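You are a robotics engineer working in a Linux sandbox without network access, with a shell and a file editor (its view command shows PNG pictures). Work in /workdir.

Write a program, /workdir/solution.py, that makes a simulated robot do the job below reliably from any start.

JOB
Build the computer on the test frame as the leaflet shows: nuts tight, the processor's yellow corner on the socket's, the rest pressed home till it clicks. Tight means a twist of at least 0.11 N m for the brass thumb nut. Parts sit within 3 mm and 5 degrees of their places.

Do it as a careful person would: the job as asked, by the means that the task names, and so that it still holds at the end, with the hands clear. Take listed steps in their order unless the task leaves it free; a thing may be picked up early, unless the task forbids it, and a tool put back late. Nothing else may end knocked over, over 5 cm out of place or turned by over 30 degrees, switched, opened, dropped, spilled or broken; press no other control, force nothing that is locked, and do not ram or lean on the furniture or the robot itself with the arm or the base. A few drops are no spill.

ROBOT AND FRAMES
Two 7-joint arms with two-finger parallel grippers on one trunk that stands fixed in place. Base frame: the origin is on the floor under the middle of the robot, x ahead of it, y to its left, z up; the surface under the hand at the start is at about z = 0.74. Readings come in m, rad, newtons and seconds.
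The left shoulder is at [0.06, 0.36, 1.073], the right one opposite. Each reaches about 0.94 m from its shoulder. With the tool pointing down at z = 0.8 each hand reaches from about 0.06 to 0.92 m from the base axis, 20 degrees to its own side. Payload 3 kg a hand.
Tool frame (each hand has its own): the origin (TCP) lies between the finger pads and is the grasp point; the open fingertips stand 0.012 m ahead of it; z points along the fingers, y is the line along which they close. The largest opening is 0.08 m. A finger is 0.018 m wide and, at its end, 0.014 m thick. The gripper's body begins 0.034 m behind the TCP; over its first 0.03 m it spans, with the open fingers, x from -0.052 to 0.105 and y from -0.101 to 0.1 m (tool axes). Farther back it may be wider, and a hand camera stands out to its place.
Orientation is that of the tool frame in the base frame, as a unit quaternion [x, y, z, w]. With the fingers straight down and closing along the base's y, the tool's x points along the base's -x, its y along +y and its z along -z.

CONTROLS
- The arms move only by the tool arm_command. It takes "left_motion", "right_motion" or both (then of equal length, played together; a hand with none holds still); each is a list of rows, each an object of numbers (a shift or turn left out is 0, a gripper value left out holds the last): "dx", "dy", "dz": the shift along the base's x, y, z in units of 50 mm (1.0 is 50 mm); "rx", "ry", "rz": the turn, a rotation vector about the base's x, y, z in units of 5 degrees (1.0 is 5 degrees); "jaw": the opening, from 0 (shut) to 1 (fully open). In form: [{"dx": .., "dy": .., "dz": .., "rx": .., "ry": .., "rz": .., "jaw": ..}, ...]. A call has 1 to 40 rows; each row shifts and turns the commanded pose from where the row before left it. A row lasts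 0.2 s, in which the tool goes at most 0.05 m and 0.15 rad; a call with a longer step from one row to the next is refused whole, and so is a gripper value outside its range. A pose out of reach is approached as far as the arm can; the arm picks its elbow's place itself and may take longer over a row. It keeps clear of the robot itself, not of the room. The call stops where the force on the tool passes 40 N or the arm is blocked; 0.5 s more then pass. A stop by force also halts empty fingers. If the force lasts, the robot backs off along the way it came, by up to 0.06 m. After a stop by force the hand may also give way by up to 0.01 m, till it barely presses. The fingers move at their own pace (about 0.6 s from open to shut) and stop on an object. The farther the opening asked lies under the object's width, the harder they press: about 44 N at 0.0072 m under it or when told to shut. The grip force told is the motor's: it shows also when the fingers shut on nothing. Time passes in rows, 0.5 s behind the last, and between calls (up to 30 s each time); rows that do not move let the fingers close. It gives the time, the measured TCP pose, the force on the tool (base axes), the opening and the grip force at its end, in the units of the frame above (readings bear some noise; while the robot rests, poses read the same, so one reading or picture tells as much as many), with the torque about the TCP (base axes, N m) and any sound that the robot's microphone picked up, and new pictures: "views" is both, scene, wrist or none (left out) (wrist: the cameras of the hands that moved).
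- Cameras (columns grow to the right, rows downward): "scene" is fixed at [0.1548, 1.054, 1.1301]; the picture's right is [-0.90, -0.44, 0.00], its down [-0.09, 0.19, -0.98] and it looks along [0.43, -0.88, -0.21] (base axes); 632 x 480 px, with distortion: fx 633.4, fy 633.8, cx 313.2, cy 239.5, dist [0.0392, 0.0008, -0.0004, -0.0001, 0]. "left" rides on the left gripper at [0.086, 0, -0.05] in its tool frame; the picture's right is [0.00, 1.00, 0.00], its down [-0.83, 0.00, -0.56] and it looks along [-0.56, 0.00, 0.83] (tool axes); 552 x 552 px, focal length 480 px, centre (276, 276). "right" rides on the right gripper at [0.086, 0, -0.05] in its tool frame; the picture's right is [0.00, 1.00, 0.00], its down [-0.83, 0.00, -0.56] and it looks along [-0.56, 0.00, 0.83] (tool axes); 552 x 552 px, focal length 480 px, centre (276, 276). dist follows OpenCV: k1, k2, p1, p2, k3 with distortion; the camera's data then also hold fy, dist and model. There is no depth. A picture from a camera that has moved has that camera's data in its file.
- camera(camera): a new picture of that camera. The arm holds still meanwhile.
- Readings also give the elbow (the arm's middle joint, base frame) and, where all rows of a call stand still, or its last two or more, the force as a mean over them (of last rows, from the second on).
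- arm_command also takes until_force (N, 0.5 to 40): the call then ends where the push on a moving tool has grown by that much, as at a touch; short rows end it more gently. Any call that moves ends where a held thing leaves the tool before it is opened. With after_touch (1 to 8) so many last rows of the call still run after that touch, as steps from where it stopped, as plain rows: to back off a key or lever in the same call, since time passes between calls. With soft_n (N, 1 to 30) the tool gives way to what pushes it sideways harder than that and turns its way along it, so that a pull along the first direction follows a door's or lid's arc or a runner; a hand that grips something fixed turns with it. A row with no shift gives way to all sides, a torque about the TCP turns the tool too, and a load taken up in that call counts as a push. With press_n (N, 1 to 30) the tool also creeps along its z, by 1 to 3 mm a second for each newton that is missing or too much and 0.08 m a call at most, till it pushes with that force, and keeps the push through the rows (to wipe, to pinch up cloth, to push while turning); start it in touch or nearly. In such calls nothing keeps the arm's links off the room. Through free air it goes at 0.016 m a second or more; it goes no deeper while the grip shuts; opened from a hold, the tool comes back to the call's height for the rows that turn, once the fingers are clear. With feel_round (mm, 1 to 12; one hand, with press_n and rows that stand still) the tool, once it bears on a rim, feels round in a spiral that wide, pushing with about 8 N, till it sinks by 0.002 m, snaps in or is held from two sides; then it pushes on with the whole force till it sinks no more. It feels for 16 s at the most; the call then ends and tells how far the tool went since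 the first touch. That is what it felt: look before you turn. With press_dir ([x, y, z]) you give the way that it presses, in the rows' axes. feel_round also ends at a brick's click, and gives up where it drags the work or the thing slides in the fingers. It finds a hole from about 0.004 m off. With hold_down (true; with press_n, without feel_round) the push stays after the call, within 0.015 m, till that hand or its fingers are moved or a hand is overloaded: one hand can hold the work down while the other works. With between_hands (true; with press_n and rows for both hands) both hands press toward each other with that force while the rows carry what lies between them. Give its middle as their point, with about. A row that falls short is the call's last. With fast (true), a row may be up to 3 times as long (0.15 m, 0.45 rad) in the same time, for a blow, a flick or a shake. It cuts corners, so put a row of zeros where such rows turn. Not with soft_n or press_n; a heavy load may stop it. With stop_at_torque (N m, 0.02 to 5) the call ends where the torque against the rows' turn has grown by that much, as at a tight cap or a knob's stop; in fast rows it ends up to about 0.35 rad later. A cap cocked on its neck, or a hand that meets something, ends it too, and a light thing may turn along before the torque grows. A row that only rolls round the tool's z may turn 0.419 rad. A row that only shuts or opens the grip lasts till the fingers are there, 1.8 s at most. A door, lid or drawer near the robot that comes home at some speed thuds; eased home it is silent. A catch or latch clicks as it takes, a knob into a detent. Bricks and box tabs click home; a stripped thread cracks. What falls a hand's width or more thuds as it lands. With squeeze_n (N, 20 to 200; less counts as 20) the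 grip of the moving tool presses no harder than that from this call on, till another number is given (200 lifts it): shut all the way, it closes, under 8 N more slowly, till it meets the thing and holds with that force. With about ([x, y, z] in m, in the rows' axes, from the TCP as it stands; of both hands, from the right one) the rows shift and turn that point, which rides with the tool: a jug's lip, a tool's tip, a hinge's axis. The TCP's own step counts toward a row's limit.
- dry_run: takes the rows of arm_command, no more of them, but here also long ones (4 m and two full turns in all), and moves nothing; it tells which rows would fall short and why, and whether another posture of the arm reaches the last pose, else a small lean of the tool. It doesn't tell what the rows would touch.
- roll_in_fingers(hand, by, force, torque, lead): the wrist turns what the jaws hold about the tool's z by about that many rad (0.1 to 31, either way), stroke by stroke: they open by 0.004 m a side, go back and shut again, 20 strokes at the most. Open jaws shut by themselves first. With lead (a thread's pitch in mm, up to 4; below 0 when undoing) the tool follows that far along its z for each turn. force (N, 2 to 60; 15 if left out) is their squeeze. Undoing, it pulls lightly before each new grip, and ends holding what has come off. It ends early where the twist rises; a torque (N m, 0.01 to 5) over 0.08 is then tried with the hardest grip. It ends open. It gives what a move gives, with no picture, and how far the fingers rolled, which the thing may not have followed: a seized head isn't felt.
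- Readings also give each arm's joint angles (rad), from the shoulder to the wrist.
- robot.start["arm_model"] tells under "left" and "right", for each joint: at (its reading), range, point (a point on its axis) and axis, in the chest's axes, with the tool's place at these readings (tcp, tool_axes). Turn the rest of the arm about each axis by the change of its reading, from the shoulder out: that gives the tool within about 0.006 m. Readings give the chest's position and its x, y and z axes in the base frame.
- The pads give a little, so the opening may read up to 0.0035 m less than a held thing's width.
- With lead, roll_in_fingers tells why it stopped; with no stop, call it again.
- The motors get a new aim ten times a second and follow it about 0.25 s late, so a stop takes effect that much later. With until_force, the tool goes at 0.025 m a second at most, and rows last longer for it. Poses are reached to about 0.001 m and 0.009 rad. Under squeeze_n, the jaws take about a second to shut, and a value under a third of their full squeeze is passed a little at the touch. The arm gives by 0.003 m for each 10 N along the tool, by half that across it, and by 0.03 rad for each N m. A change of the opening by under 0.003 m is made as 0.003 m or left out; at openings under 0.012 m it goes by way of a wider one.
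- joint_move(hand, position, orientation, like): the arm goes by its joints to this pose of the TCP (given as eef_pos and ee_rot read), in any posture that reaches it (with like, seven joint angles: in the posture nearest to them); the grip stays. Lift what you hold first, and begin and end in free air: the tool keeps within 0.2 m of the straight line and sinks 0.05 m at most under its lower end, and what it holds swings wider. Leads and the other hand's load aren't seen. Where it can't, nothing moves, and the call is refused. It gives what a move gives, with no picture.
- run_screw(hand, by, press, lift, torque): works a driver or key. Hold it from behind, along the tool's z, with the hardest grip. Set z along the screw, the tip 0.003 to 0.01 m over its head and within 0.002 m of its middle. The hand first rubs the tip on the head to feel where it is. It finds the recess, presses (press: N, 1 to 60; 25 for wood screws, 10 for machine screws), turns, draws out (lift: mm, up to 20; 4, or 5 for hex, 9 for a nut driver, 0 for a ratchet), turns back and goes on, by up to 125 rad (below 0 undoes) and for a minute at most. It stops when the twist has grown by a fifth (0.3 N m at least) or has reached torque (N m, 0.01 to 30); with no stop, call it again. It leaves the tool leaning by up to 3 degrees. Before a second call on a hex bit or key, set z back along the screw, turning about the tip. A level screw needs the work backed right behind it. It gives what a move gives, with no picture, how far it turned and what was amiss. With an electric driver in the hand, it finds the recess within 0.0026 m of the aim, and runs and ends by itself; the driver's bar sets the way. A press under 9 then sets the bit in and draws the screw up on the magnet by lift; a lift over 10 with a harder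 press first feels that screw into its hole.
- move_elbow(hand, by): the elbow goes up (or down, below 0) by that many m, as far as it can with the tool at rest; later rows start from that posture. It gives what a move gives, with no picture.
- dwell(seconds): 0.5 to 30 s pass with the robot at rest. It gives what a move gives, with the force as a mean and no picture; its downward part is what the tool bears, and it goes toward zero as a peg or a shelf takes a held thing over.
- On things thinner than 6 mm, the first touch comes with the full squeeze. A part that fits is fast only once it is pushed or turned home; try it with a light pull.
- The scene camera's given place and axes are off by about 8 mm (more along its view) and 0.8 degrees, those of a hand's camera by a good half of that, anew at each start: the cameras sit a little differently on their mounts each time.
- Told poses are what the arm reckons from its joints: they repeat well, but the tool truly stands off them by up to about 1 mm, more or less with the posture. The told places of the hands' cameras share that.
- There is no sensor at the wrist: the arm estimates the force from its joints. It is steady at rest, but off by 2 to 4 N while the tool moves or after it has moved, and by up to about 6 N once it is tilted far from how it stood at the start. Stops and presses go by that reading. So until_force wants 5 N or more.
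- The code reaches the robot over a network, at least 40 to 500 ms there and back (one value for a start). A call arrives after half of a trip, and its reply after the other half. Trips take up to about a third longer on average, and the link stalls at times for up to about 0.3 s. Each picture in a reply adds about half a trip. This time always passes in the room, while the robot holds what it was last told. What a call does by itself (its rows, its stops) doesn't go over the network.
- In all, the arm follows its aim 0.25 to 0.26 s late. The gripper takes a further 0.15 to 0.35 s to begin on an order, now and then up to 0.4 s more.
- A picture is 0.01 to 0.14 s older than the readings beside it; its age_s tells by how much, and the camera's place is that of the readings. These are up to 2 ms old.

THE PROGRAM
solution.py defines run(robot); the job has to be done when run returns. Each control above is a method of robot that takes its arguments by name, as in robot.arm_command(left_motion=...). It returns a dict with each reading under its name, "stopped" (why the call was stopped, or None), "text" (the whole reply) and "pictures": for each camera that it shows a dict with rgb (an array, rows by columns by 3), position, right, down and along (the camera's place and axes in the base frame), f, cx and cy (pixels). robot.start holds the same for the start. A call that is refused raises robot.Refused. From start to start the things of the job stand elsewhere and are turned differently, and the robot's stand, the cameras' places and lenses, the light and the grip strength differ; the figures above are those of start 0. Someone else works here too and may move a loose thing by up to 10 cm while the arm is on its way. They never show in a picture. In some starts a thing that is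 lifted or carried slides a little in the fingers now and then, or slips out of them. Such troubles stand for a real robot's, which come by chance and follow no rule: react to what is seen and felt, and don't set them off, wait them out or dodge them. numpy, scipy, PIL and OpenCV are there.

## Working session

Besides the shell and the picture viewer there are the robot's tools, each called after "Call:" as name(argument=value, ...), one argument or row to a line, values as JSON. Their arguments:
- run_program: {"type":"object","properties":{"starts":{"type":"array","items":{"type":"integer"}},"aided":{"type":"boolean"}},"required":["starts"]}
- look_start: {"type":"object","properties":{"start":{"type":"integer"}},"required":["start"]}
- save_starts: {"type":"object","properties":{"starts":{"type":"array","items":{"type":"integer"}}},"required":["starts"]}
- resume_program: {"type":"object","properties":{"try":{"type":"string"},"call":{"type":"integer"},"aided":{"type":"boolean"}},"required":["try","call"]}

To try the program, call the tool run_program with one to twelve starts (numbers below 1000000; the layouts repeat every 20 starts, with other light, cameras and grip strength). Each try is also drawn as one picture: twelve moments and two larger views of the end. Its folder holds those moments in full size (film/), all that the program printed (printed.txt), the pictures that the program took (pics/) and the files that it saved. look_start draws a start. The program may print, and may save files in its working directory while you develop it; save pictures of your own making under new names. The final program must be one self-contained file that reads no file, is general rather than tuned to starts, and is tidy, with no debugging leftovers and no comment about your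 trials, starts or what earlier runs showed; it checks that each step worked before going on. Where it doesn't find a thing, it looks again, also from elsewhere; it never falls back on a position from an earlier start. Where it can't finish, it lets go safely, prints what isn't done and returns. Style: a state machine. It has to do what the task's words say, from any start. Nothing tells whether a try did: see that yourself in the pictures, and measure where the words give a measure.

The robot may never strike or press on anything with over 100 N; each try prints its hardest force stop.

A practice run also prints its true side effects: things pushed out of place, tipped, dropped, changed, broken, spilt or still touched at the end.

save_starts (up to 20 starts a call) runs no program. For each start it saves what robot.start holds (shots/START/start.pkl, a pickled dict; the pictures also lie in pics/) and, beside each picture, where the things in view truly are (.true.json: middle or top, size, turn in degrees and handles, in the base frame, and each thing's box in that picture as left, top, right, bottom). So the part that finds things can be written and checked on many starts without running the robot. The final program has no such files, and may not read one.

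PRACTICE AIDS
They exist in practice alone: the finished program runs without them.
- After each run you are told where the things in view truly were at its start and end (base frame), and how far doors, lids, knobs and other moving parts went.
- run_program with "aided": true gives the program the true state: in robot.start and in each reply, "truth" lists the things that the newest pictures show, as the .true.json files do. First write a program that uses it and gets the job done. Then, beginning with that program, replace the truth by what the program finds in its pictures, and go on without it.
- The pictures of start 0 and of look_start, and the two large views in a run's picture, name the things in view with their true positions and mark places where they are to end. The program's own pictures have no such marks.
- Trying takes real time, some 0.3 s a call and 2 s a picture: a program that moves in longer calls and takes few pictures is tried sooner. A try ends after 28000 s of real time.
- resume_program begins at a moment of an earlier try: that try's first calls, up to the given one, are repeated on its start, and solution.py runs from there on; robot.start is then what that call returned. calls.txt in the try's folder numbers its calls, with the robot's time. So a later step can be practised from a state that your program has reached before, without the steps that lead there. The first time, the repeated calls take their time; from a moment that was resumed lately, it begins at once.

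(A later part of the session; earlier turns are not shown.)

```bash
cd /workdir && ls && wc -l src/*.py && cat src/10_geometry.py src/20_shapes.py
```

```text
__pycache__
ba0.py
dev.py
devlib.py
ed.py
ex.py
fb.py
fc.py
fc2.py
fd.py
fg.py
fitdims.py
fp.py
fp2.py
fp3.py
ft.py
last.sh
lg.sh
live.py
old
ortho.py
pics
runs
shots
solution.py
src
start0
t1.py
tmp
tools.py
truth.py
  202 src/10_geometry.py
  139 src/20_shapes.py
   96 src/25_parts.py
  224 src/30_vision.py
   10 src/35_detect.py
  125 src/40_motion.py
  170 src/50_bench.py
  436 src/60_job.py
 1402 total
"""Builds the computer on the test frame, step by step as its leaflet shows."""

import re
from collections import namedtuple
from dataclasses import dataclass, replace
from enum import Enum, auto
from itertools import product

import cv2
import numpy as np
from scipy.optimize import least_squares
from scipy.spatial.transform import Rotation

MM = 0.001
UP = np.array([0.0, 0.0, 1.0])
DOWN = np.diag([-1.0, 1.0, -1.0])


class Trouble(Exception):
    """A step did not work out as expected."""


# ---------------------------------------------------------------- geometry

def pose(position=(0, 0, 0), rotation=np.eye(3)):
    matrix = np.eye(4)
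    matrix[:3, :3] = rotation
    matrix[:3, 3] = position
    return matrix


def turn(axis, degrees):
    return Rotation.from_euler(axis, degrees, degrees=True).as_matrix()


def spin(vector):
    return Rotation.from_rotvec(vector).as_matrix()


def facing(yaw, lean=0.0):
    """Fingers down, the camera looking along yaw; with lean it looks more steeply down."""
    return turn("z", yaw) @ turn("y", lean) @ DOWN


def offset(x=0.0, y=0.0, z=0.0, yaw=0.0):
    """A pose given in millimetres and degrees."""
    return pose(np.array([x, y, z]) * MM, turn("z", yaw))


def inverse(matrix):
    return pose(-matrix[:3, :3].T @ matrix[:3, 3], matrix[:3, :3].T)


def apply(matrix, points):
    return points @ matrix[:3, :3].T + matrix[:3, 3]


def nudged(matrix, twist):
    """The pose shifted and turned about its own origin, along the outer axes."""
    return pose(matrix[:3, 3] + twist[:3], spin(twist[3:]) @ matrix[:3, :3])


def difference(goal, start):
    """The twist that nudges start into goal."""
    rotation = Rotation.from_matrix(goal[:3, :3] @ start[:3, :3].T)
    return np.r_[goal[:3, 3] - start[:3, 3], rotation.as_rotvec()]


def shifted(matrix, shift):
    return pose(matrix[:3, 3] + shift, matrix[:3, :3])


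def raised(matrix, height):
    return shifted(matrix, UP * height)


def apart(one, other):
    """The level distance between two poses."""
    return np.linalg.norm(one[:2, 3] - other[:2, 3])


def tilt(matrix):
    return np.degrees(np.arccos(np.clip(matrix[2, 2], -1, 1)))


def heading(vector):
    return np.degrees(np.arctan2(vector[1], vector[0]))


def tool_yaw(tool):
    """How far a tool pose is turned about the vertical, whatever its lean."""
    _, _, z, w = Rotation.from_matrix(tool[:3, :3] @ DOWN).as_quat()
    return wrap(2 * np.degrees(np.arctan2(z, w)))


def wrap(degrees, period=360.0):
    return (degrees + period / 2) % period - period / 2


def spread(*values):
    """Three lengths in millimetres and three angles in degrees as a twist."""
    return np.r_[np.array(values[:3]) * MM, np.radians(values[3:])]


# ---------------------------------------------------------------- shapes (mm)

def box(x, y, size_x, size_y, low, high):
    return np.array([[x - size_x / 2, y - size_y / 2, low], [x + size_x / 2, y + size_y / 2, high]], float)


def loop(*corners):
    return [(corners[i - 1], corners[i]) for i in range(len(corners))]


def rim(solid, level=1):
    """The upper (or lower) four edges of a box."""
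    (x0, y0, _), (x1, y1, _) = solid
    z = solid[level][2]
    return loop((x0, y0, z), (x1, y0, z), (x1, y1, z), (x0, y1, z))


def wire(solid):
    top, bottom = rim(solid), rim(solid, 0)
    return top + bottom + [(a[0], b[0]) for a, b in zip(top, bottom)]


def rectangle(x, y, size_x, size_y, z):
    return rim(box(x, y, size_x, size_y, z, z))


def circle(x, y, radius, z, count=16):
    """Short tangents all round a level circle."""
    lines = []
    for angle in np.arange(count) * 2 * np.pi / count:
        c, s = np.cos(angle), np.sin(angle)
        middle, half = np.array([x + radius * c, y + radius * s, z]), np.array([-s, c, 0]) * 0.1
        lines.append((middle - half, middle + half))
    return lines


class Shape:
    """What a thing is like: solid boxes, and points on its edges."""

    def __init__(self, solids, lines=(), step=2.5):
        self.solids = np.array(solids, float).reshape(-1, 2, 3) * MM
        points, tangents, line = [], [], []
        for k, (start, end) in enumerate(np.array(lines, float)):
            length = np.linalg.norm(end - start)
            count = max(1, int(length / step + 0.01))
            points += [start + (end - start) * (i + 0.5) / count for i in range(count)]
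            tangents += [(end - start) / length] * count
            line += [k] * count
        self.points, self.tangents, self.line = np.array(points) * MM, np.array(tangents), np.array(line)


class Body:
    """A shape at a pose."""

    def __init__(self, shape, place):
        self.shape, self.pose = shape, place
        self.support = self.weakest = 0.0

    @property
    def points(self):
        return apply(self.pose, self.shape.points)

    @property
    def middle(self):
        return self.points.mean(0)

    @property
    def radius(self):
        return np.sqrt(self.shape.points.var(0).sum())


def box_corners(solids):
    return np.array([[solids[:, i, 0], solids[:, j, 1], solids[:, k, 2]] for i, j, k in product((0, 1), repeat=3)]).transpose(2, 0, 1)


def gaps(solids, place, body, sweep=np.zeros(3)):
    """How far each box of the body stays from the solids while these move on from place by sweep."""
    between = inverse(place) @ body.pose
    theirs = between[:3, :3].T
    axes = np.r_[np.eye(3), theirs, np.cross(np.eye(3)[:, None], theirs).reshape(-1, 3)]
    lengths = np.linalg.norm(axes, axis=1)
    axes = (axes[lengths > 0.01] / lengths[lengths > 0.01, None]).T
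    way = sweep @ place[:3, :3] @ axes / 2
    middles = (solids.mean(1) @ axes + way)[:, None] - apply(between, body.shape.solids.mean(1)) @ axes
    halves = (np.ptp(solids, axis=1) @ np.abs(axes))[:, None] + np.ptp(body.shape.solids, axis=1) @ np.abs(theirs @ axes)
    return (np.abs(middles) - halves / 2 - np.abs(way)).max(2).min(0)


def hidden(points, eye, solids, margin=-0.15 * MM):
    """Which points have one of the boxes between them and the eye (all in one frame)."""
    if not len(solids):
        return np.zeros(len(points), bool)
    ray = eye - points
    scale = 1 / np.where(np.abs(ray) < 1e-9, 1e-9, ray)
    a = (solids[:, None, 0] - margin - points) * scale
    b = (solids[:, None, 1] + margin - points) * scale
    enter, leave = np.minimum(a, b).max(2), np.maximum(a, b).min(2)
    return ((enter < leave) & (leave > 0) & (enter < 1)).any(0)


CORNERS = [(-1, -1), (-1, 1), (1, 1), (1, -1)]
STUD_PITCH = 77.0
STUD_TOP = 36.0
BOARD_SEAT = 25.6
FLOOR = 4.0
THREAD_LEAD = 0.7


def corner_clips(x, y, reach, length, low, high):
    """Four L-shaped clips round a square: their walls and outer upper edges."""
    solids, lines = [], []
    for a, b in CORNERS:
        tip = (x + a * reach, y + b * reach, high)
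        lines += [(tip, (tip[0] - a * length, tip[1], high)), (tip, (tip[0], tip[1] - b * length, high))]
        solids += [box(tip[0] - a * length / 2, tip[1] - b, length, 2, low, high),
                   box(tip[0] - a, tip[1] - b * length / 2, 2, length, low, high)]
    return solids, lines


def hand_shape(opening):
    """The gripper with its camera and wrist, in the tool's frame."""
    solids = [box(0, 0, 44, 202, -45, -34), box(0, 0, 62, 202, -110, -45), box(-40, 0, 24, 30, -110, -44),
              box(50, 0, 40, 30, -105, -55), box(86, 0, 38, 44, -80, -34), box(0, 0, 120, 120, -300, -110)]
    for side in (-1, 1):
        for thickness, low, high in ((14.6, -7, 12), (18.7, -13, -7), (22.8, -19, -13), (26.3, -34, -19)):
            solids.append(box(0, side * (opening / MM + thickness) / 2, 18 if high > 0 else 21, thickness, low, high))
    return Shape(solids)


def tray_shape(*fittings):
    solids, lines = [box(0, 0, 260, 283, 0, FLOOR), *fittings], []
    for side in (-1, 1):
        solids += [box(side * 127.5, 0, 5, 283, 0, 11), box(0, side * 139, 260, 5, 0, 11)]
        lines += [((side * 130, -128, 11), (side * 130, 128, 11)), ((-116, side * 141.5, 11), (116, side * 141.5, 11))]
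    for solid in fittings:
        lines += rim(solid)
    return Shape(solids, lines, 6)


def parts_tray_shape():
    return tray_shape(box(10, -90.5, 24, 24, 4, 12.5), box(10, -5, 13.9, 54.8, 4, 13), box(45, 101, 80, 11.5, 4, 17.6),
                      box(-55, -54.5, 7.1, 139, 4, 10.5), box(-95, -54.5, 7.1, 139, 4, 10.5), box(43.3, 110, 92, 7, 4, 10.5))


def leaflet_shape():
    sheet = box(0, 0, 420, 297, -3, 0)
    return Shape([sheet], rim(sheet), 8)


def frame_shape():
    plate, face = box(0, 0, 210.2, 210.2, 4.7, 10.5), box(0, 0, 208.2, 208.2, 0, 11.7)
    solids, lines = [plate, face], rim(face) + rim(plate, 0)
    for a, b in CORNERS:
        x, y = a * STUD_PITCH, b * STUD_PITCH
        solids += [box(x, y, 6.2, 6.2, 11.7, 24), box(x, y, 3.6, 3.6, 24, STUD_TOP)]
        lines += circle(x, y, 4.45, 24, 12)
    return Shape(solids, lines, 5)


def board_shape():
    plate, ports = box(0, 0, 170.4, 170.4, -1.6, 0), box(-73.3, 0, 24, 80, 0, 31.5)
    slots = [box(31, 12, 7.1, 138.6, 0, 6.8), box(53, 12, 7.1, 138.6, 0, 6.8), box(-4, -66, 92, 6.9, 0, 6.4)]
    power, chipset = box(75, 0, 13.9, 54.8, 0, 10), box(-20, -36, 32, 26.2, 0, 4.4)
    solids, lines = corner_clips(-20, 22, 30.5, 11, 0, 14.6)
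    solids += [plate, ports, power, chipset, box(-20, 22, 43.3, 43.3, 0, 3.0), box(-18.5, 66, 59, 4, 0, 7.7)] + slots
    solids += [box(x, 12 + side * 68, 7.1, 3.5, 0, 11) for x in (31, 53) for side in (-1, 1)]
    for solid in [plate, ports, power, chipset] + slots:
        lines += rim(solid)
    lines += rectangle(75, 0, 9.4, 50.4, 10) + rectangle(-20, -36, 29.1, 23.1, 4.4)
    lines += rectangle(-20, 22, 43.3, 43.3, 5.4)[::2] + rectangle(-20, 22, 37.9, 37.9, 3.7)[::2]
    lines += loop((-39, 2.9, 3.7), (-26.1, 2.9, 3.7), (-39, 15.8, 3.7))
    for a, b in CORNERS:
        lines += circle(a * STUD_PITCH, b * STUD_PITCH, 2.25, 0, 12)
    for k in range(6):
        lines += circle(-46 + 11 * k, 66, 2.9, 7.7, 8)
    return Shape(solids, lines)


def nut_shape():
    return Shape([box(0, 0, 11, 11, 0, 15.9)], circle(0, 0, 7.9, 16, 24) + circle(0, 0, 2.0, 16, 8))


def processor_shape():
    plate, lid = box(0, 0, 37.4, 37.4, 0, 1.6), box(0, 0, 29.6, 29.6, 1.6, 4.2)
    marks = [((-14, -3, 4.2), (-3, -14, 4.2)), ((-18, -13, 1.6), (-13, -18, 1.6))]
    return Shape([plate, lid], rim(plate) + rim(lid) + marks, 1.5)


def cooler_shape():
    block = box(0, 0, 27.9, 22, 0, 15.8)
    lines = wire(block)[4:]
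    for k in range(-3, 4):
        lines += rectangle(4.32 * k, 0, 2.2, 22, 15.8)
    return Shape([block], lines, 2)


def sink_shape():
    block = box(0, 0, 51.8, 51.8, 0, 29.7)
    solids, lines = corner_clips(0, 0, 27.7, 11, 28, 35.4)
    for i in range(-4, 5):
        for j in range(-4, 5):
            if abs(i) + abs(j) < 7 and (i + j) % 2 == 0:
                lines += rectangle(6.25 * i, 6.25 * j, 4.3, 4.3, 29.7)
    return Shape(solids + [block], lines + wire(block)[4:])


def fan_shape():
    block = box(0, 0, 50, 50, 0, 15)
    return Shape([block * [1, 1, 0.9]], wire(block) + circle(0, 0, 23.3, 15, 40) + circle(0, 0, 9, 14.4, 20), 2)


def power_shape():
    case, plug = box(0, 0, 11.4, 51.5, 9.6, 33.7), box(0, 0, 8.8, 49.7, 0, 9.6)
    return Shape([case, plug], wire(case) + wire(plug)[4:], 2)


def memory_shape():
    stick = box(0, 0, 5.6, 132.2, 6, 32.7)
    lines = rim(stick) + wire(stick)[8:]
    for side in (-2.8, 2.8):
        lines += loop((side, 30.2, 32.7), (side, 30.2, 13.4), (side, 60.3, 13.4), (side, 60.3, 32.7))[1:]
    return Shape([stick], lines + rectangle(0, 45.25, 5.6, 30.1, 32.7)[1::2], 1.8)


def card_shape():
    plate, shroud = box(0, 6.1, 118, 3.9, 7.3, 66.7), box(0, -1.85, 100.6, 12, 14.2, 64)
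    bracket, contacts = box(-59.5, -0.2, 1.2, 17, 12.3, 72.2), box(-1.6, 6.1, 82, 1.6, 0.5, 7.3)
    fan = [((ax, -7.85, az), (bx, -7.85, bz)) for (ax, az, _), (bx, bz, _) in circle(11, 39, 20.2, 0, 32)]
    return Shape([plate, shroud, bracket, contacts], wire(plate) + wire(shroud) + wire(bracket) + fan)


def joined(shape, other, place):
    """The shape with another's boxes added, square to it, at place."""
    corners = apply(place, box_corners(other.solids))
    both = Shape(np.r_[shape.solids, np.stack([corners.min(1), corners.max(1)], 1)] / MM)
    both.points, both.tangents, both.line = shape.points, shape.tangents, shape.line
    return both
```

```bash
cd /workdir && cat src/25_parts.py src/30_vision.py src/35_detect.py
```

```text
# ---------------------------------------------------------------- the things of the job

class State(Enum):
    SURVEY = auto()
    CHOOSE = auto()
    FIND = auto()
    PICK = auto()
    HAND_OVER = auto()
    SET_ASIDE = auto()
    INSERT = auto()
    SCREW = auto()
    INSPECT = auto()
    PUSH = auto()
    RECOVER = auto()
    FINISH = auto()
    END = auto()


Hold = namedtuple("Hold", "pose width cost")


def from_above(spots, widths, leans=(0,)):
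    """Holds down onto the upright part: the TCP's spots, the best first, and the width for each yaw of the hand."""
    return [Hold(pose(np.array(spot) * MM, facing(yaw + flip, lean)), width * MM, 0.03 * rank + abs(lean) / 150)
            for (rank, spot), (yaw, width), flip, lean in product(enumerate(spots), widths.items(), (0, 180), leans)]


def from_side(spots, widths, leans=(0,)):
    """The same for the part lying on either of its x faces, in the axes that it then has."""
    return [hold._replace(pose=pose(rotation=turn("z", flip) @ turn("y", -90)) @ hold.pose)
            for hold in from_above(spots, widths, leans) for flip in (0, 180)]


def resting(shape, rotation=np.eye(3), support=FLOOR):
    """The pose over the table of a shape that lies, so turned, on a support of that height."""
    lowest = (box_corners(shape.solids) @ rotation[2]).min()
    return pose(UP * (support * MM - lowest), rotation)


@dataclass(eq=False)
class Kind:
    """A sort of thing. Lengths are in millimetres."""
    name: str
    shape: Shape
    support: float = FLOOR          # height over the table at which it usually stands
    poses: tuple = (np.eye(3),)     # the ways in which it can lie
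    turns: int = 1                  # how often it looks the same in a full turn
    holds: tuple = ()
    seats: tuple = ()               # its places on the frame or the board
    rim: float = 0.0                # height over its seat at which it meets its socket
    fixing: State = State.CHOOSE    # what makes it fast
    top: tuple = (0, 0, 0)          # where to push it home

    @property
    def rests(self):
        return [resting(self.shape, rotation, self.support) for rotation in self.poses]


class Thing(Body):
    def __init__(self, kind, place):
        super().__init__(kind.shape, place)
        self.kind = kind


UPRIGHT, ON_SIDE = np.eye(3), turn("y", 90)
FRAME = Kind("test frame", frame_shape(), support=0, turns=4)
BOARD_TRAY = Kind("mainboard tray", tray_shape(), support=0, turns=2)
PARTS_TRAY = Kind("component tray", parts_tray_shape(), support=0)
LEAFLET = Kind("leaflet", leaflet_shape(), support=-1, poses=(turn("x", 63.2),))
BOARD = Kind("mainboard", board_shape(), support=12.7, rim=12, seats=[offset(z=BOARD_SEAT)],
             holds=from_above([(-73.3, 0, 29)], {90: 24}))
NUT = Kind("thumb nut", nut_shape(), turns=8, rim=10.4, fixing=State.SCREW,
           seats=[offset(a * STUD_PITCH, b * STUD_PITCH) for a, b in CORNERS],
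           holds=from_above([(0, 0, 20.5)], {0: 16, 45: 16, 90: 16, 135: 16}))
PROCESSOR = Kind("processor", processor_shape(), support=12.8, rim=2.3, seats=[offset(-20, 22, 3.15)],
                 holds=from_above([(0, 0, 12.4)], {0: 37.4}))
COOLER = Kind("chipset cooler", cooler_shape(), turns=2, rim=2.3, fixing=State.PUSH, top=(0, 0, 15.8),
              seats=[offset(-20, -36, 2.1)], holds=from_above([(0, 0, 19)], {0: 22, 90: 27.9}, (0, 15, -15)))
SINK = Kind("heat sink", sink_shape(), turns=4, rim=5.9, fixing=State.PUSH, top=(0, 0, 29.7),
            seats=[offset(-20, 22, 8.7)], holds=from_above([(0, 0, 26)], {0: 51.8, 90: 51.8}))
FAN = Kind("fan", fan_shape(), turns=4, rim=5.7, fixing=State.PUSH, top=(0, 0, 15),
           seats=[offset(-20, 22, 38.4)], holds=from_above([(0, 0, 16), (0, 0, 20)], {0: 50, 90: 50}, (0, 15, -15)))
POWER = Kind("power module", power_shape(), poses=(UPRIGHT, ON_SIDE), turns=2, rim=9.5, fixing=State.PUSH,
             top=(0, 0, 33.7), seats=[offset(75, 0, 0.5)],
             holds=from_above([(0, 0, 33)], {90: 11.4})
             + from_side([(17, 0, 8.3), (22, 0, 8.3), (13, 0, 8.3), (17, 0, 11), (22, 0, 11), (13, 0, 11)], {0: 51.5})
             + from_side([(16.85, y, z) for z in (8.3, 11) for y in (0, 12, -12)], {90: 33.7}))
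MEMORY = Kind("memory module", memory_shape(), support=4.5, rim=5.8, fixing=State.PUSH, top=(0, 0, 32.7),
              seats=[offset(31, 12, 1), offset(53, 12, 1)],
              holds=from_above([(0, y, z) for y in (0, 15, -15, 27, -30) for z in (31, 36)], {90: 5.6}))
CARD = Kind("graphics card", card_shape(), rim=5.8, fixing=State.PUSH, top=(-1.6, 6.1, 66.7),
            seats=[offset(-2.7, -72.2, 0.6)], holds=from_above([(x, 0.1, 60) for x in (0, 15, -15)], {0: 15.9}))
FURNITURE = (FRAME, BOARD_TRAY, PARTS_TRAY, LEAFLET)
PARTS = (BOARD, NUT, PROCESSOR, COOLER, SINK, FAN, POWER, MEMORY, CARD)


# ---------------------------------------------------------------- vision

MOUNT_SPREAD = spread(3, 3, 3, 0.4, 0.4, 0.4)
POSTURE_SPREAD = spread(0.3, 0.3, 0.3, 0.04, 0.04, 0.04)
RESTING = spread(30, 30, 0.5, 0.3, 0.3, 30)
UNTILTED = spread(30, 30, 30, 0.2, 0.2, 30)
FREE = spread(30, 30, 30, 30, 30, 30)
CLAMPED = spread(10, 0.3, 10, 0.3, 10, 0.5)
RECOGNISED = 0.3


def finger_boxes(opening):
    half = opening / 2 / MM
    boxes = []
    for side in (-1, 1):
        boxes += [box(0, side * (half + 7), 19, 15, -10, 13), box(0, side * (half + 14), 23, 27, -40, -6)]
    return np.array(boxes) * MM


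def sample(image, pixels):
    flat = pixels.reshape(-1, pixels.shape[-2], 2).astype(np.float32)
    values = cv2.remap(image, flat, None, cv2.INTER_LINEAR, borderMode=cv2.BORDER_CONSTANT)
    return values.reshape(pixels.shape[:-1] + image.shape[2:])


class Mount:
    """A hand's camera: its lens, how it is told to sit on the tool, and how far that is off."""

    def __init__(self, picture, tool):
        axes = np.array([picture["right"], picture["down"], picture["along"]]).T
        self.told = inverse(tool) @ pose(picture["position"], Rotation.from_matrix(axes).as_matrix())
        self.error = np.eye(4)
        self.focal, self.centre = picture["f"], np.array([picture["cx"], picture["cy"]]) - 0.5
        self.size = np.array(np.shape(picture["rgb"])[1::-1])


class Sight:
    """What a hand's camera can see from a tool pose."""

    def __init__(self, tool, mount, opening):
        self.tool, self.told = tool, tool @ mount.told
        self.mount, self.fingers = mount, finger_boxes(opening)

    @property
    def eye(self):
        return self.told @ self.mount.error

    def pixels(self, local):
        return local[..., :2] / np.maximum(local[..., 2:], 0.01) * self.mount.focal + self.mount.centre

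    def project(self, points):
        return self.pixels(apply(inverse(self.eye), points))

    def sees(self, points, bodies=()):
        """Which of these points are in the picture, and behind neither fingers nor bodies."""
        pixels, eye = self.project(points), self.eye[:3, 3]
        seen = ((pixels > 4) & (pixels < self.mount.size - 5)).all(-1)
        for solids, place in [(self.fingers, self.tool)] + [(b.shape.solids, b.pose) for b in bodies]:
            back = inverse(place)
            seen[seen] = ~hidden(apply(back, points[seen]), apply(back, eye), solids)
        return seen


class View(Sight):
    """One picture of a hand's camera, with its gradients."""

    def __init__(self, picture, tool, mount, opening):
        super().__init__(tool, mount, opening)
        self.rgb = np.asarray(picture["rgb"])
        smooth = cv2.GaussianBlur(self.rgb.astype(np.float32), (0, 0), 0.8)
        light = cv2.GaussianBlur(smooth.mean(2), (0, 0), 4)[..., None] + 40
        self.gx = cv2.Sobel(smooth, -1, 1, 0, scale=1 / 8) / light
        self.gy = cv2.Sobel(smooth, -1, 0, 1, scale=1 / 8) / light
        self.tensor = np.dstack([(a * b).sum(2) for a, b in ((self.gx, self.gx), (self.gx, self.gy), (self.gy, self.gy))])


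def find_edges(view, eye, body, seen, reach):
    """For the body's seen edge points: how far off the picture's nearest strong edge lies."""
    world = apply(body.pose, body.shape.points[seen])
    local = apply(inverse(eye), world)
    at = view.pixels(local)
    along = view.pixels(local + body.shape.tangents[seen] @ body.pose[:3, :3].T @ eye[:3, :3] * 1e-4) - at
    along /= np.linalg.norm(along, axis=1, keepdims=True) + 1e-12
    normal = np.c_[-along[:, 1], along[:, 0]]
    steps = np.arange(-reach - 0.5, reach + 0.6, 0.5)
    across = 0
    for slide in (-1.5, 0, 1.5):
        spots = (at + slide * along)[:, None] + steps[:, None] * normal[:, None]
        across = across + sample(view.gx, spots) * normal[:, None, :1] + sample(view.gy, spots) * normal[:, None, 1:]
    strength = np.linalg.norm(across, axis=2) / 3
    middle, before, after = strength[:, 1:-1], strength[:, :-2], strength[:, 2:]
    peaks = middle * (middle >= before) * (middle > after) * np.exp(-0.5 * (steps[1:-1] / reach) ** 2)
    best, rows = peaks.argmax(1), np.arange(len(at))
    m, b, a = middle[rows, best], before[rows, best], after[rows, best]
    shift = steps[1:-1][best] + 0.25 * np.clip((a - b) / np.maximum(2 * m - a - b, 1e-9), -1, 1)
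    weight = (peaks[rows, best] > 0) * m ** 2 / (m ** 2 + 0.04 ** 2)
    pull = np.c_[normal, -(normal * local[:, :2]).sum(1) / local[:, 2]] * view.mount.focal / local[:, 2:]
    return world, local, pull, shift, weight


def adjust(bodies, views, spreads, others=(), axes=np.eye(3), reaches=(4, 3, 2, 1.5, 1.5), calibrate=False):
    """Moves the bodies, and with calibrate the camera's mount, till the edges lie on the pictures'."""
    mount, starts = views[0].mount, [body.pose for body in bodies]
    slack = np.zeros((len(views), 6))
    first_view = 6 + 6 * len(bodies)
    size = first_view + 6 * len(views)
    both = np.kron(np.eye(2), axes)
    prior = np.zeros((size, size))
    prior[:6, :6] = np.diag((MOUNT_SPREAD * (1 if calibrate else 1e-4)) ** -2)
    for i, sigma in enumerate(spreads):
        prior[6 + 6 * i:12 + 6 * i, 6 + 6 * i:12 + 6 * i] = both @ np.diag(sigma ** -2) @ both.T
    prior[first_view:, first_view:] = np.diag(np.tile(POSTURE_SPREAD * (1 if len(views) > 1 else 1e-3), len(views)) ** -2)
    everything = list(bodies) + list(others)
    seen = [[view.sees(b.points, everything) for b in bodies] for view in views]
    for reach in reaches:
        state = np.r_[difference(mount.error, np.eye(4)) * calibrate,
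                      np.ravel([difference(b.pose, s) for b, s in zip(bodies, starts)]), slack.ravel()]
        matrix, vector = prior.copy(), -prior @ state
        agreed, counted = np.zeros((2, len(bodies), len(views)))
        for v, view in enumerate(views):
            eye = view.eye @ nudged(np.eye(4), slack[v])
            for i, body in enumerate(bodies):
                if seen[v][i].sum() < 4:
                    continue
                world, local, pull, shift, weight = find_edges(view, eye, body, seen[v][i], reach)
                weight = weight / (1 + (shift / (0.45 * reach)) ** 2) ** 2
                outer = pull @ eye[:3, :3].T
                by_eye = -np.c_[pull, np.cross(local, pull)]
                jacobian = np.c_[by_eye, outer, np.cross(world - body.pose[:3, 3], outer), by_eye]
                columns = np.r_[0:6, 6 + 6 * i:12 + 6 * i, first_view + 6 * v:first_view + 6 * v + 6]
                matrix[np.ix_(columns, columns)] += jacobian.T @ (jacobian * weight[:, None])
                vector[columns] += jacobian.T @ (weight * shift)
                agreed[i, v], counted[i, v] = weight.sum(), len(weight)
        step = np.linalg.solve(matrix, vector)
        if calibrate:
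            mount.error = nudged(mount.error, step[:6])
        for i, body in enumerate(bodies):
            body.pose = nudged(body.pose, step[6 + 6 * i:12 + 6 * i])
            body.support = agreed[i].sum() / max(counted[i].sum(), 10)
            body.weakest = (agreed[i] / np.maximum(counted[i], 10)).min()
        slack += step[first_view:].reshape(-1, 6)
    return slack


def sliding(direction, millimetres):
    return [np.r_[direction / np.linalg.norm(direction) * millimetres * MM, 0, 0, 0]]


def turning(axis, degrees):
    return [np.r_[0, 0, 0, axis * np.radians(degrees)]]


def level(millimetres, degrees):
    """The ways in which a thing can move on a level surface."""
    return sliding(np.eye(3)[0], millimetres) + sliding(np.eye(3)[1], millimetres) + turning(UP, degrees)


def edge_scores(body, view, twists, others=(), limit=260):
    """How well the body's edges meet the picture's after each of the twists."""
    seen = np.flatnonzero(view.sees(body.points, [body, *others]))
    if len(seen) < 8:
        return np.zeros(len(twists))
    seen = seen[np.linspace(0, len(seen) - 1, min(limit, len(seen))).astype(int)]
    back = inverse(view.eye)
    arms = body.shape.points[seen] @ body.pose[:3, :3].T
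    local = apply(back, arms + body.pose[:3, 3])
    along = view.pixels(local + body.shape.tangents[seen] @ (back @ body.pose)[:3, :3].T * 1e-4) - view.pixels(local)
    along = (along / (np.linalg.norm(along, axis=1, keepdims=True) + 1e-12)).astype(np.float32)
    scores = []
    for part in np.array_split(twists, len(twists) // 2000 + 1):
        moved = arms @ (back[:3, :3] @ spin(part[:, 3:])).transpose(0, 2, 1)
        spots = view.pixels(moved + apply(back, part[:, :3] + body.pose[:3, 3])[:, None])
        xx, xy, yy = np.moveaxis(sample(view.tensor, spots), -1, 0)
        across = xx * along[:, 1] ** 2 - 2 * xy * along[:, 0] * along[:, 1] + yy * along[:, 0] ** 2
        scores.append((across ** 2 / ((xx + yy + 0.04 ** 2) * (xx + yy) + 1e-12)).mean(1))
    return np.concatenate(scores)


def search(body, views, ranges, sigma, others=(), axes=np.eye(3), tries=3):
    """Finds the body within the ranges (twists, either way) of where it is believed to be, and fits it there."""
    counts = []
    for twist in ranges:
        moved = apply(nudged(body.pose, twist), body.shape.points)
        shifts = [np.linalg.norm(view.project(moved) - view.project(body.points), axis=1) for view in views]
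        counts.append(int(np.clip(np.median(shifts, axis=1).max() / 1.7 + 0.5, 1, 60)))
    ticks = np.stack(np.meshgrid(*[np.arange(-n, n + 1) for n in counts]), -1).reshape(-1, len(ranges))
    twists = ticks / counts @ np.array(ranges)
    scores = sum(edge_scores(body, view, twists, others) for view in views)
    fits = []
    for _ in range(tries):
        best = scores.argmax()
        fits.append(Body(body.shape, nudged(body.pose, twists[best])))
        adjust(fits[-1:], views, [sigma], others, axes, reaches=(3, 2, 1.5, 1.5))
        scores[np.linalg.norm(ticks - ticks[best], axis=1) < 2.5] = 0
    best = max(fits, key=lambda fit: fit.support)
    body.pose, body.support, body.weakest = best.pose, best.support, best.weakest
    return body.support


def calibrate(body, views):
    """Works out how the camera sits on the hand from several pictures of a resting body."""
    mount, marks, seen = views[0].mount, body.shape.points[::7], []
    for view in views:
        fit = Body(body.shape, body.pose)
        search(fit, [view], level(14, 2), FREE)
        adjust([fit], [view], [FREE])
        if fit.support > 0.35:
            visible = marks[view.sees(apply(fit.pose, marks))]
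            seen.append((view, visible, view.project(apply(fit.pose, visible))))

    def misfit(values):
        error, place = nudged(np.eye(4), values[:6]), nudged(body.pose, values[6:])
        return np.concatenate([values[:6] / MOUNT_SPREAD] + [
            (view.pixels(apply(inverse(view.told @ error) @ place, points)) - pixels).ravel() / 3
            for view, points, pixels in seen])

    if len(seen) < 4:
        return False
    values = least_squares(misfit, np.zeros(12), x_scale=0.001, loss="soft_l1").x
    mount.error, body.pose = nudged(np.eye(4), values[:6]), nudged(body.pose, values[6:])
    adjust([body], [view for view, _, _ in seen], [FREE], calibrate=True)
    return body.support > 0.35


def follow(thing, view, others):
    """Fits a thing near where it is believed to be, keeping its height. False if it does not show there."""
    fit = Body(thing.shape, thing.pose)
    if search(fit, [view], level(9, 4), spread(30, 30, 3, 0.2, 0.2, 30), others) < RECOGNISED:
        return False
    ray = fit.middle - view.eye[:3, 3]
    thing.pose, thing.support = shifted(fit.pose, ray * (thing.pose[2, 3] - fit.pose[2, 3]) / ray[2]), fit.support
    return True
```

```bash
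cd /workdir && cat src/40_motion.py src/50_bench.py
```

```text
# ---------------------------------------------------------------- arms

FULL_OPENING = 0.08
WRIST_TRAVEL = 152.0
ARM_LENGTH, WRIST_OFFSET, HAND_LENGTH = 0.712, 0.088, 0.2104


class Arm:
    """One arm, moved to absolute poses, with what it holds."""

    def __init__(self, robot, side):
        self.robot, self.side = robot, side
        self.sign = 1 if side == "left" else -1
        self.shoulder = np.array(robot.start["arm_model"][side]["point"][0]) + robot.start["chest position"]
        self.clicked = self.calibrated = False
        self.load = self.hold = self.grip = self.grip_seen = self.grip_support = None
        self.note(robot.start)
        self.aim, self.mount = self.pose, Mount(self.picture, self.pose)

    def note(self, reply):
        side = self.side
        self.pose = pose(reply[side + "_eef_pos"], Rotation.from_quat(reply[side + "_ee_rot"]).as_matrix())
        self.force, self.opening = np.array(reply[side + "_force"]), reply[side + "_grip_width"]
        self.joints, self.picture = np.array(reply[side + "_joint angles"]), reply["pictures"].get(side)
        self.text, self.stopped = reply["text"], reply["stopped"]
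        for sound in re.findall(r"snap|pop", " ".join(re.findall(r"heard:.*", self.text))):
            self.clicked = sound == "snap"
        if self.load:
            self.load.pose = self.pose @ self.grip

    def azimuth(self, tool):
        return heading(tool[:3, 3] - self.shoulder)

    def wrist(self, tool):
        """The yaw of a tool pose, counted from the middle of the wrist's travel."""
        return wrap(tool_yaw(tool) - self.azimuth(tool) + 45 * self.sign)

    def stretch(self, tool):
        """The share of the arm's length that a tool pose needs."""
        x, y, z = (tool[:3, 3] - HAND_LENGTH * tool[:3, 2] - self.shoulder) @ tool[:3, :3]
        return np.hypot(np.hypot(x, y) - WRIST_OFFSET, z) / ARM_LENGTH

    def reaches(self, tool):
        return 0.22 < self.stretch(tool) < 1 and abs(self.wrist(tool)) < WRIST_TRAVEL

    def holds(self, width):
        return -4.5 * MM < self.opening - width < 2 * MM and self.opening > width / 3

    def play(self, path, jaw=None, **options):
        """Runs rows through these poses. False if the call ended early."""
        for first in range(0, len(path), 40):
            rows = []
            for place in path[first:first + 40]:
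                twist = difference(place, self.aim)
                values = np.r_[twist[:3] / 0.05, np.degrees(twist[3:]) / 5]
                rows.append(dict(zip(("dx", "dy", "dz", "rx", "ry", "rz"), values.tolist())))
                if jaw is not None:
                    rows[-1]["jaw"] = float(np.clip(jaw / FULL_OPENING, 0, 1))
                self.aim = place
            self.note(self.robot.arm_command(**{self.side + "_motion": rows}, **options))
            if self.stopped or "out of reach" in self.text:
                self.aim = self.pose
                return False
        if "press_n" in options:
            self.aim = self.pose
        elif np.linalg.norm(self.force) < 5 and not options:
            self.aim = shifted(self.aim, (self.pose[:3, 3] - self.aim[:3, 3]) / 2)
        return True

    def path(self, start, goals, step=0.04):
        """Straight ways through the goals, turning the way round that the wrist allows."""
        way = []
        for goal in goals:
            yaw = self.wrist(goal) - self.wrist(start) + wrap(self.azimuth(goal) - self.azimuth(start))
            rest = Rotation.from_matrix(turn("z", -yaw) @ goal[:3, :3] @ start[:3, :3].T).as_rotvec()
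            shift = goal[:3, 3] - start[:3, 3]
            count = int(max(np.linalg.norm(shift) / step, (abs(np.radians(yaw)) + np.linalg.norm(rest)) / 0.14)) + 1
            way += [pose(start[:3, 3] + shift * s, turn("z", yaw * s) @ spin(rest * s) @ start[:3, :3])
                    for s in np.arange(1, count + 1) / count] + [goal]
            start = goal
        return way

    def move(self, *goals, step=0.04, **options):
        if not self.play(self.path(self.aim, goals, step), **options):
            raise Trouble(f"the {self.side} hand was stopped on its way")

    def settle(self, goal, points=np.zeros((1, 3)), within=0.7 * MM):
        """Corrects the tool's pose till the points (in its frame) are where the goal has them."""
        for _ in range(8):
            if np.linalg.norm((apply(goal, points) - apply(self.pose, points))[:, :2], axis=1).max() < within:
                break
            self.move(goal)

    def set_jaws(self, opening):
        self.play([self.aim], jaw=opening)

    def press(self, force, rows=12, **options):
        """Creeps down till the hand bears on something with that force."""
        self.play([self.aim] * rows, press_n=force, press_dir=[0, 0, -1], **options)

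    def roll(self, angle, torque):
        """One stroke on a thumb nut: how far the fingers rolled, and whether they met the torque."""
        self.note(self.robot.roll_in_fingers(hand=self.side, by=angle, force=15, torque=torque, lead=THREAD_LEAD))
        self.aim = self.pose
        rolled = re.search(r"fingers rolled: (-?[\d.]+)", self.text)
        return float(rolled[1]) if rolled else 0.0, "rose to the torque" in self.text

    def untwist(self):
        """Brings the elbow back over the line from shoulder to hand. Needs free air."""
        if abs(self.joints[2]) > 0.6:
            like = self.joints * [0, 1, 0, 1, 0, 1, 1] + np.eye(7)[0] * -np.radians(self.azimuth(self.pose))
            self.note(self.robot.joint_move(hand=self.side, position=self.aim[:3, 3].tolist(), like=like.tolist(),
                                            orientation=Rotation.from_matrix(self.aim[:3, :3]).as_quat().tolist()))
            self.aim = self.pose

    def look(self):
        self.note(self.robot.arm_command(**{self.side + "_motion": [{}]}, views="wrist"))
        return View(self.picture, self.pose, self.mount, self.opening)

    def viewpoint(self, target, distance, rotation, above=0.0):
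        """The tool pose from which a point shows in the picture's middle, or so many degrees above it."""
        ray = self.mount.told[:3, :3] @ turn("x", above)[:, 2]
        return pose(target - rotation @ (self.mount.told[:3, 3] + distance * ray), rotation)


# ---------------------------------------------------------------- the bench

TABLE_HEIGHT = 0.74
TABLE = Shape([box(500, 0, 3000, 3000, -50, 0)])
UNEXPLORED = Shape([box(500, 0, 3000, 3000, -50, 290)])
TRAVEL_GAP = 12 * MM

Option = namedtuple("Option", "cost arm hold opening place")
NO_OPTION = Option(np.inf, None, None, None, None)


def cheapest(options):
    return min(options, key=lambda option: option.cost, default=NO_OPTION)


def way_out(tool):
    """The steepest direction in which open fingers slide off what they hold."""
    way = UP - tool[2, 1] * tool[:3, 1]
    return way / np.linalg.norm(way)


def crowding(room):
    """Near zero with room all round, more for each thing that is close, endless at a touch."""
    return (np.exp(-room / (2 * MM)) + 0.05 * np.exp(-room / (10 * MM))).sum() if room.min() > 0 else np.inf


class Bench:
    """What is known to be on the table, and how the hands get about among it."""

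    def __init__(self, robot):
        self.arms = [Arm(robot, side) for side in ("left", "right")]
        self.table, self.ground = TABLE_HEIGHT, UNEXPLORED
        self.things = []
        self.chance, self.whim = np.random.default_rng(0), 0.0

    def other(self, arm):
        return self.arms[arm is self.arms[0]]

    def all(self, kind):
        return [thing for thing in self.things if thing.kind is kind]

    def around(self, arm, *without):
        """Everything but this arm's hand and the things named."""
        other = self.other(arm)
        return [Body(hand_shape(other.opening), other.pose)] + [thing for thing in self.things if thing not in without]

    def fixed(self, *without):
        """The table and what is on it, but for the things named."""
        return [Body(self.ground, pose(UP * self.table))] + [thing for thing in self.things if thing not in without]

    def room(self, arm, tool, opening=None):
        """The least gap round the hand and its load at a tool pose."""
        moving = [(hand_shape(max(arm.opening, opening or 0)).solids, tool)]
        if arm.load:
            moving.append((arm.load.shape.solids, tool @ arm.grip))
        bodies = self.around(arm)[:1] + self.fixed(arm.load)
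        return min(gaps(*solids, body).min() for body in bodies for solids in moving)

    # ------------------------------------------------------------ choosing holds

    def option(self, arm, hold, place, part, giver=()):
        """The best opening for the fingers round the part if it stands at place, and how awkward that is."""
        tool = place @ hold.pose
        if tool[2, 2] > -0.7 or not arm.reaches(tool):
            return NO_OPTION
        widest = hand_shape(FULL_OPENING).solids
        bodies = [body for body in [*self.fixed(part), *giver] if gaps(widest, tool, body, UP * 0.06).min() < 0.04]
        cost = hold.cost + 0.1 * (arm.wrist(tool) / WRIST_TRAVEL) ** 4 + 0.3 * arm.stretch(tool) ** 12
        cost += self.whim * self.chance.random()
        options = []
        for margin in np.array([6, 4, 2.5, 1.6]) * MM:
            opening = min(hold.width + 2 * margin, FULL_OPENING)
            room = [gaps(hand_shape(opening).solids, tool, body, way_out(tool) * 0.06) for body in bodies]
            options.append(Option(cost + crowding(np.concatenate(room + [[margin, margin]])), arm, hold, opening, place))
        return cheapest(options)

    def seating(self, arm, hold, part, seat):
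        """The best of the part's like turns on its seat, sooner the one that it has."""
        options = []
        for k in range(part.kind.turns):
            option = self.option(arm, hold, seat @ offset(yaw=360 * k / part.kind.turns), part)
            if option.cost < np.inf:
                options.append(option._replace(cost=option.cost + abs(difference(option.place, part.pose)[5]) / 15))
        return cheapest(options)

    def meeting(self, giver, hold, part, seat):
        """Where the part, held from its side, can be shown upright to the other hand, and that hand's best hold."""
        taker, options = self.other(giver), []
        if abs(hold.pose[2, 2]) > 0.4:
            return NO_OPTION
        rotation = turn("z", -90 * giver.sign - heading(hold.pose[:3, 2]))
        for shift in product((-0.04, -0.1), (0.0, 0.08, 0.16, -0.08), (0.2, 0.25)):
            place = pose(seat[:3, 3] * [1, 1, 0] + UP * self.table + shift, rotation)
            hand = Body(hand_shape(hold.width), place @ hold.pose)
            bodies = self.fixed(part)
            if giver.stretch(hand.pose) < 0.95 and all(gaps(hand.shape.solids, hand.pose, b).min() > 0.025 for b in bodies):
                options += [self.option(taker, second, place, part, [hand]) for second in part.kind.holds]
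            if cheapest(options).cost < 1:
                break
        for option in sorted(options, key=lambda option: option.cost)[:8]:
            if option.cost < np.inf and self.seating(taker, option.hold, part, seat).cost < np.inf:
                return option
        return NO_OPTION

    def plan(self, part, seat):
        """How best to pick the part up, and what is to be done with it then."""
        picks = [self.option(arm, hold, part.pose, part) for arm in self.arms for hold in part.kind.holds]
        picks = sorted((pick for pick in picks if pick.cost < np.inf), key=lambda pick: pick.cost)
        for sequel, state in ((self.seating, State.INSERT), (self.meeting, State.HAND_OVER)):
            best = NO_OPTION
            for pick in picks:
                if pick.cost < best.cost:
                    best = cheapest([best, pick._replace(cost=pick.cost + sequel(pick.arm, pick.hold, part, seat).cost)])
            if best.cost < np.inf:
                return best, state
        return cheapest(picks), State.SET_ASIDE

    def free_place(self, arm, part):
        """A roomy place in a tray, in reach of both hands if may be, for the part to lie as it did."""
        options, other = [], self.other(arm)
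        rest = resting(part.shape, part.pose[:3, :3])
        for tray in self.all(BOARD_TRAY) + self.all(PARTS_TRAY):
            for x, y in product(np.arange(-90, 91, 30), np.arange(-105, 106, 30)):
                place = shifted(rest, (tray.pose @ offset(x, y))[:3, 3])
                room = [gaps(part.shape.solids, raised(place, 2 * MM), body, UP * 0.1) for body in self.fixed(part)]
                cost = crowding(np.concatenate(room) / 5) + max(arm.stretch(place @ arm.hold.pose), other.stretch(place @ arm.hold.pose)) ** 8
                if cost < np.inf:
                    option = self.option(arm, arm.hold, place, part)
                    options.append(option._replace(cost=option.cost + cost))
        return cheapest(options)

    # ------------------------------------------------------------ getting about

    def travel(self, arm, goal, opening=None):
        """Takes the hand, with what it holds, up, across and down to the goal, as low as is safe."""
        start = arm.aim
        for height, detour in product(max(start[2, 3], goal[2, 3]) + np.arange(0, 0.36, 0.02), (0.0, 0.12)):
            up, over = raised(start, height - start[2, 3]), raised(goal, height - goal[2, 3])
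            across = [shifted(up, [-detour, 0, 0]), shifted(over, [-detour, 0, 0])] * (detour > 0) + [over]
            if all(arm.stretch(p) < 1 and self.room(arm, p, opening) > TRAVEL_GAP for p in [up] + arm.path(up, across)):
                if opening is not None and height > start[2, 3]:
                    arm.move(up)
                    up = arm.aim
                return arm.move(up, *across, goal, jaw=opening)
        raise Trouble(f"there is no free way for the {arm.side} hand")

    def hover(self, arm, tool, opening=None):
        """Travels to the tool pose, or as near above it as there is room."""
        for height in np.arange(0, 0.2, 0.005):
            if self.room(arm, raised(tool, height), opening) > TRAVEL_GAP:
                return self.travel(arm, raised(tool, height), opening)
        raise Trouble(f"there is no room for the {arm.side} hand")

    def vantage(self, arm, target, distance, yaw=0.0, lean=34.0):
        """The free pose in reach, most like the one asked for, from which the camera looks at the target."""
        turns = product((0, 30, -30, 60, -60, 90, -90, 135, -135, 180), (0, -12, -24, -36, -48), (1, 0.85, 1.2))
        for swing, tip, scale in sorted(turns, key=lambda t: abs(t[0]) / 60 - t[1] / 12 + 8 * abs(t[2] - 1)):
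            tool = arm.viewpoint(target, distance * scale, facing(yaw + swing, lean + tip))
            if arm.reaches(tool) and arm.stretch(tool) < 0.97 and self.room(arm, tool, FULL_OPENING) > 2 * TRAVEL_GAP:
                return tool
        return None

    def park(self, arm, beside):
        """Takes the hand off to its own side of a place."""
        place = pose([min(beside[0], 0.5), beside[1] + 0.43 * arm.sign, self.table + 0.25], facing(0))
        if apart(arm.pose, place) > 0.02:
            self.hover(arm, place)
            arm.untwist()
```

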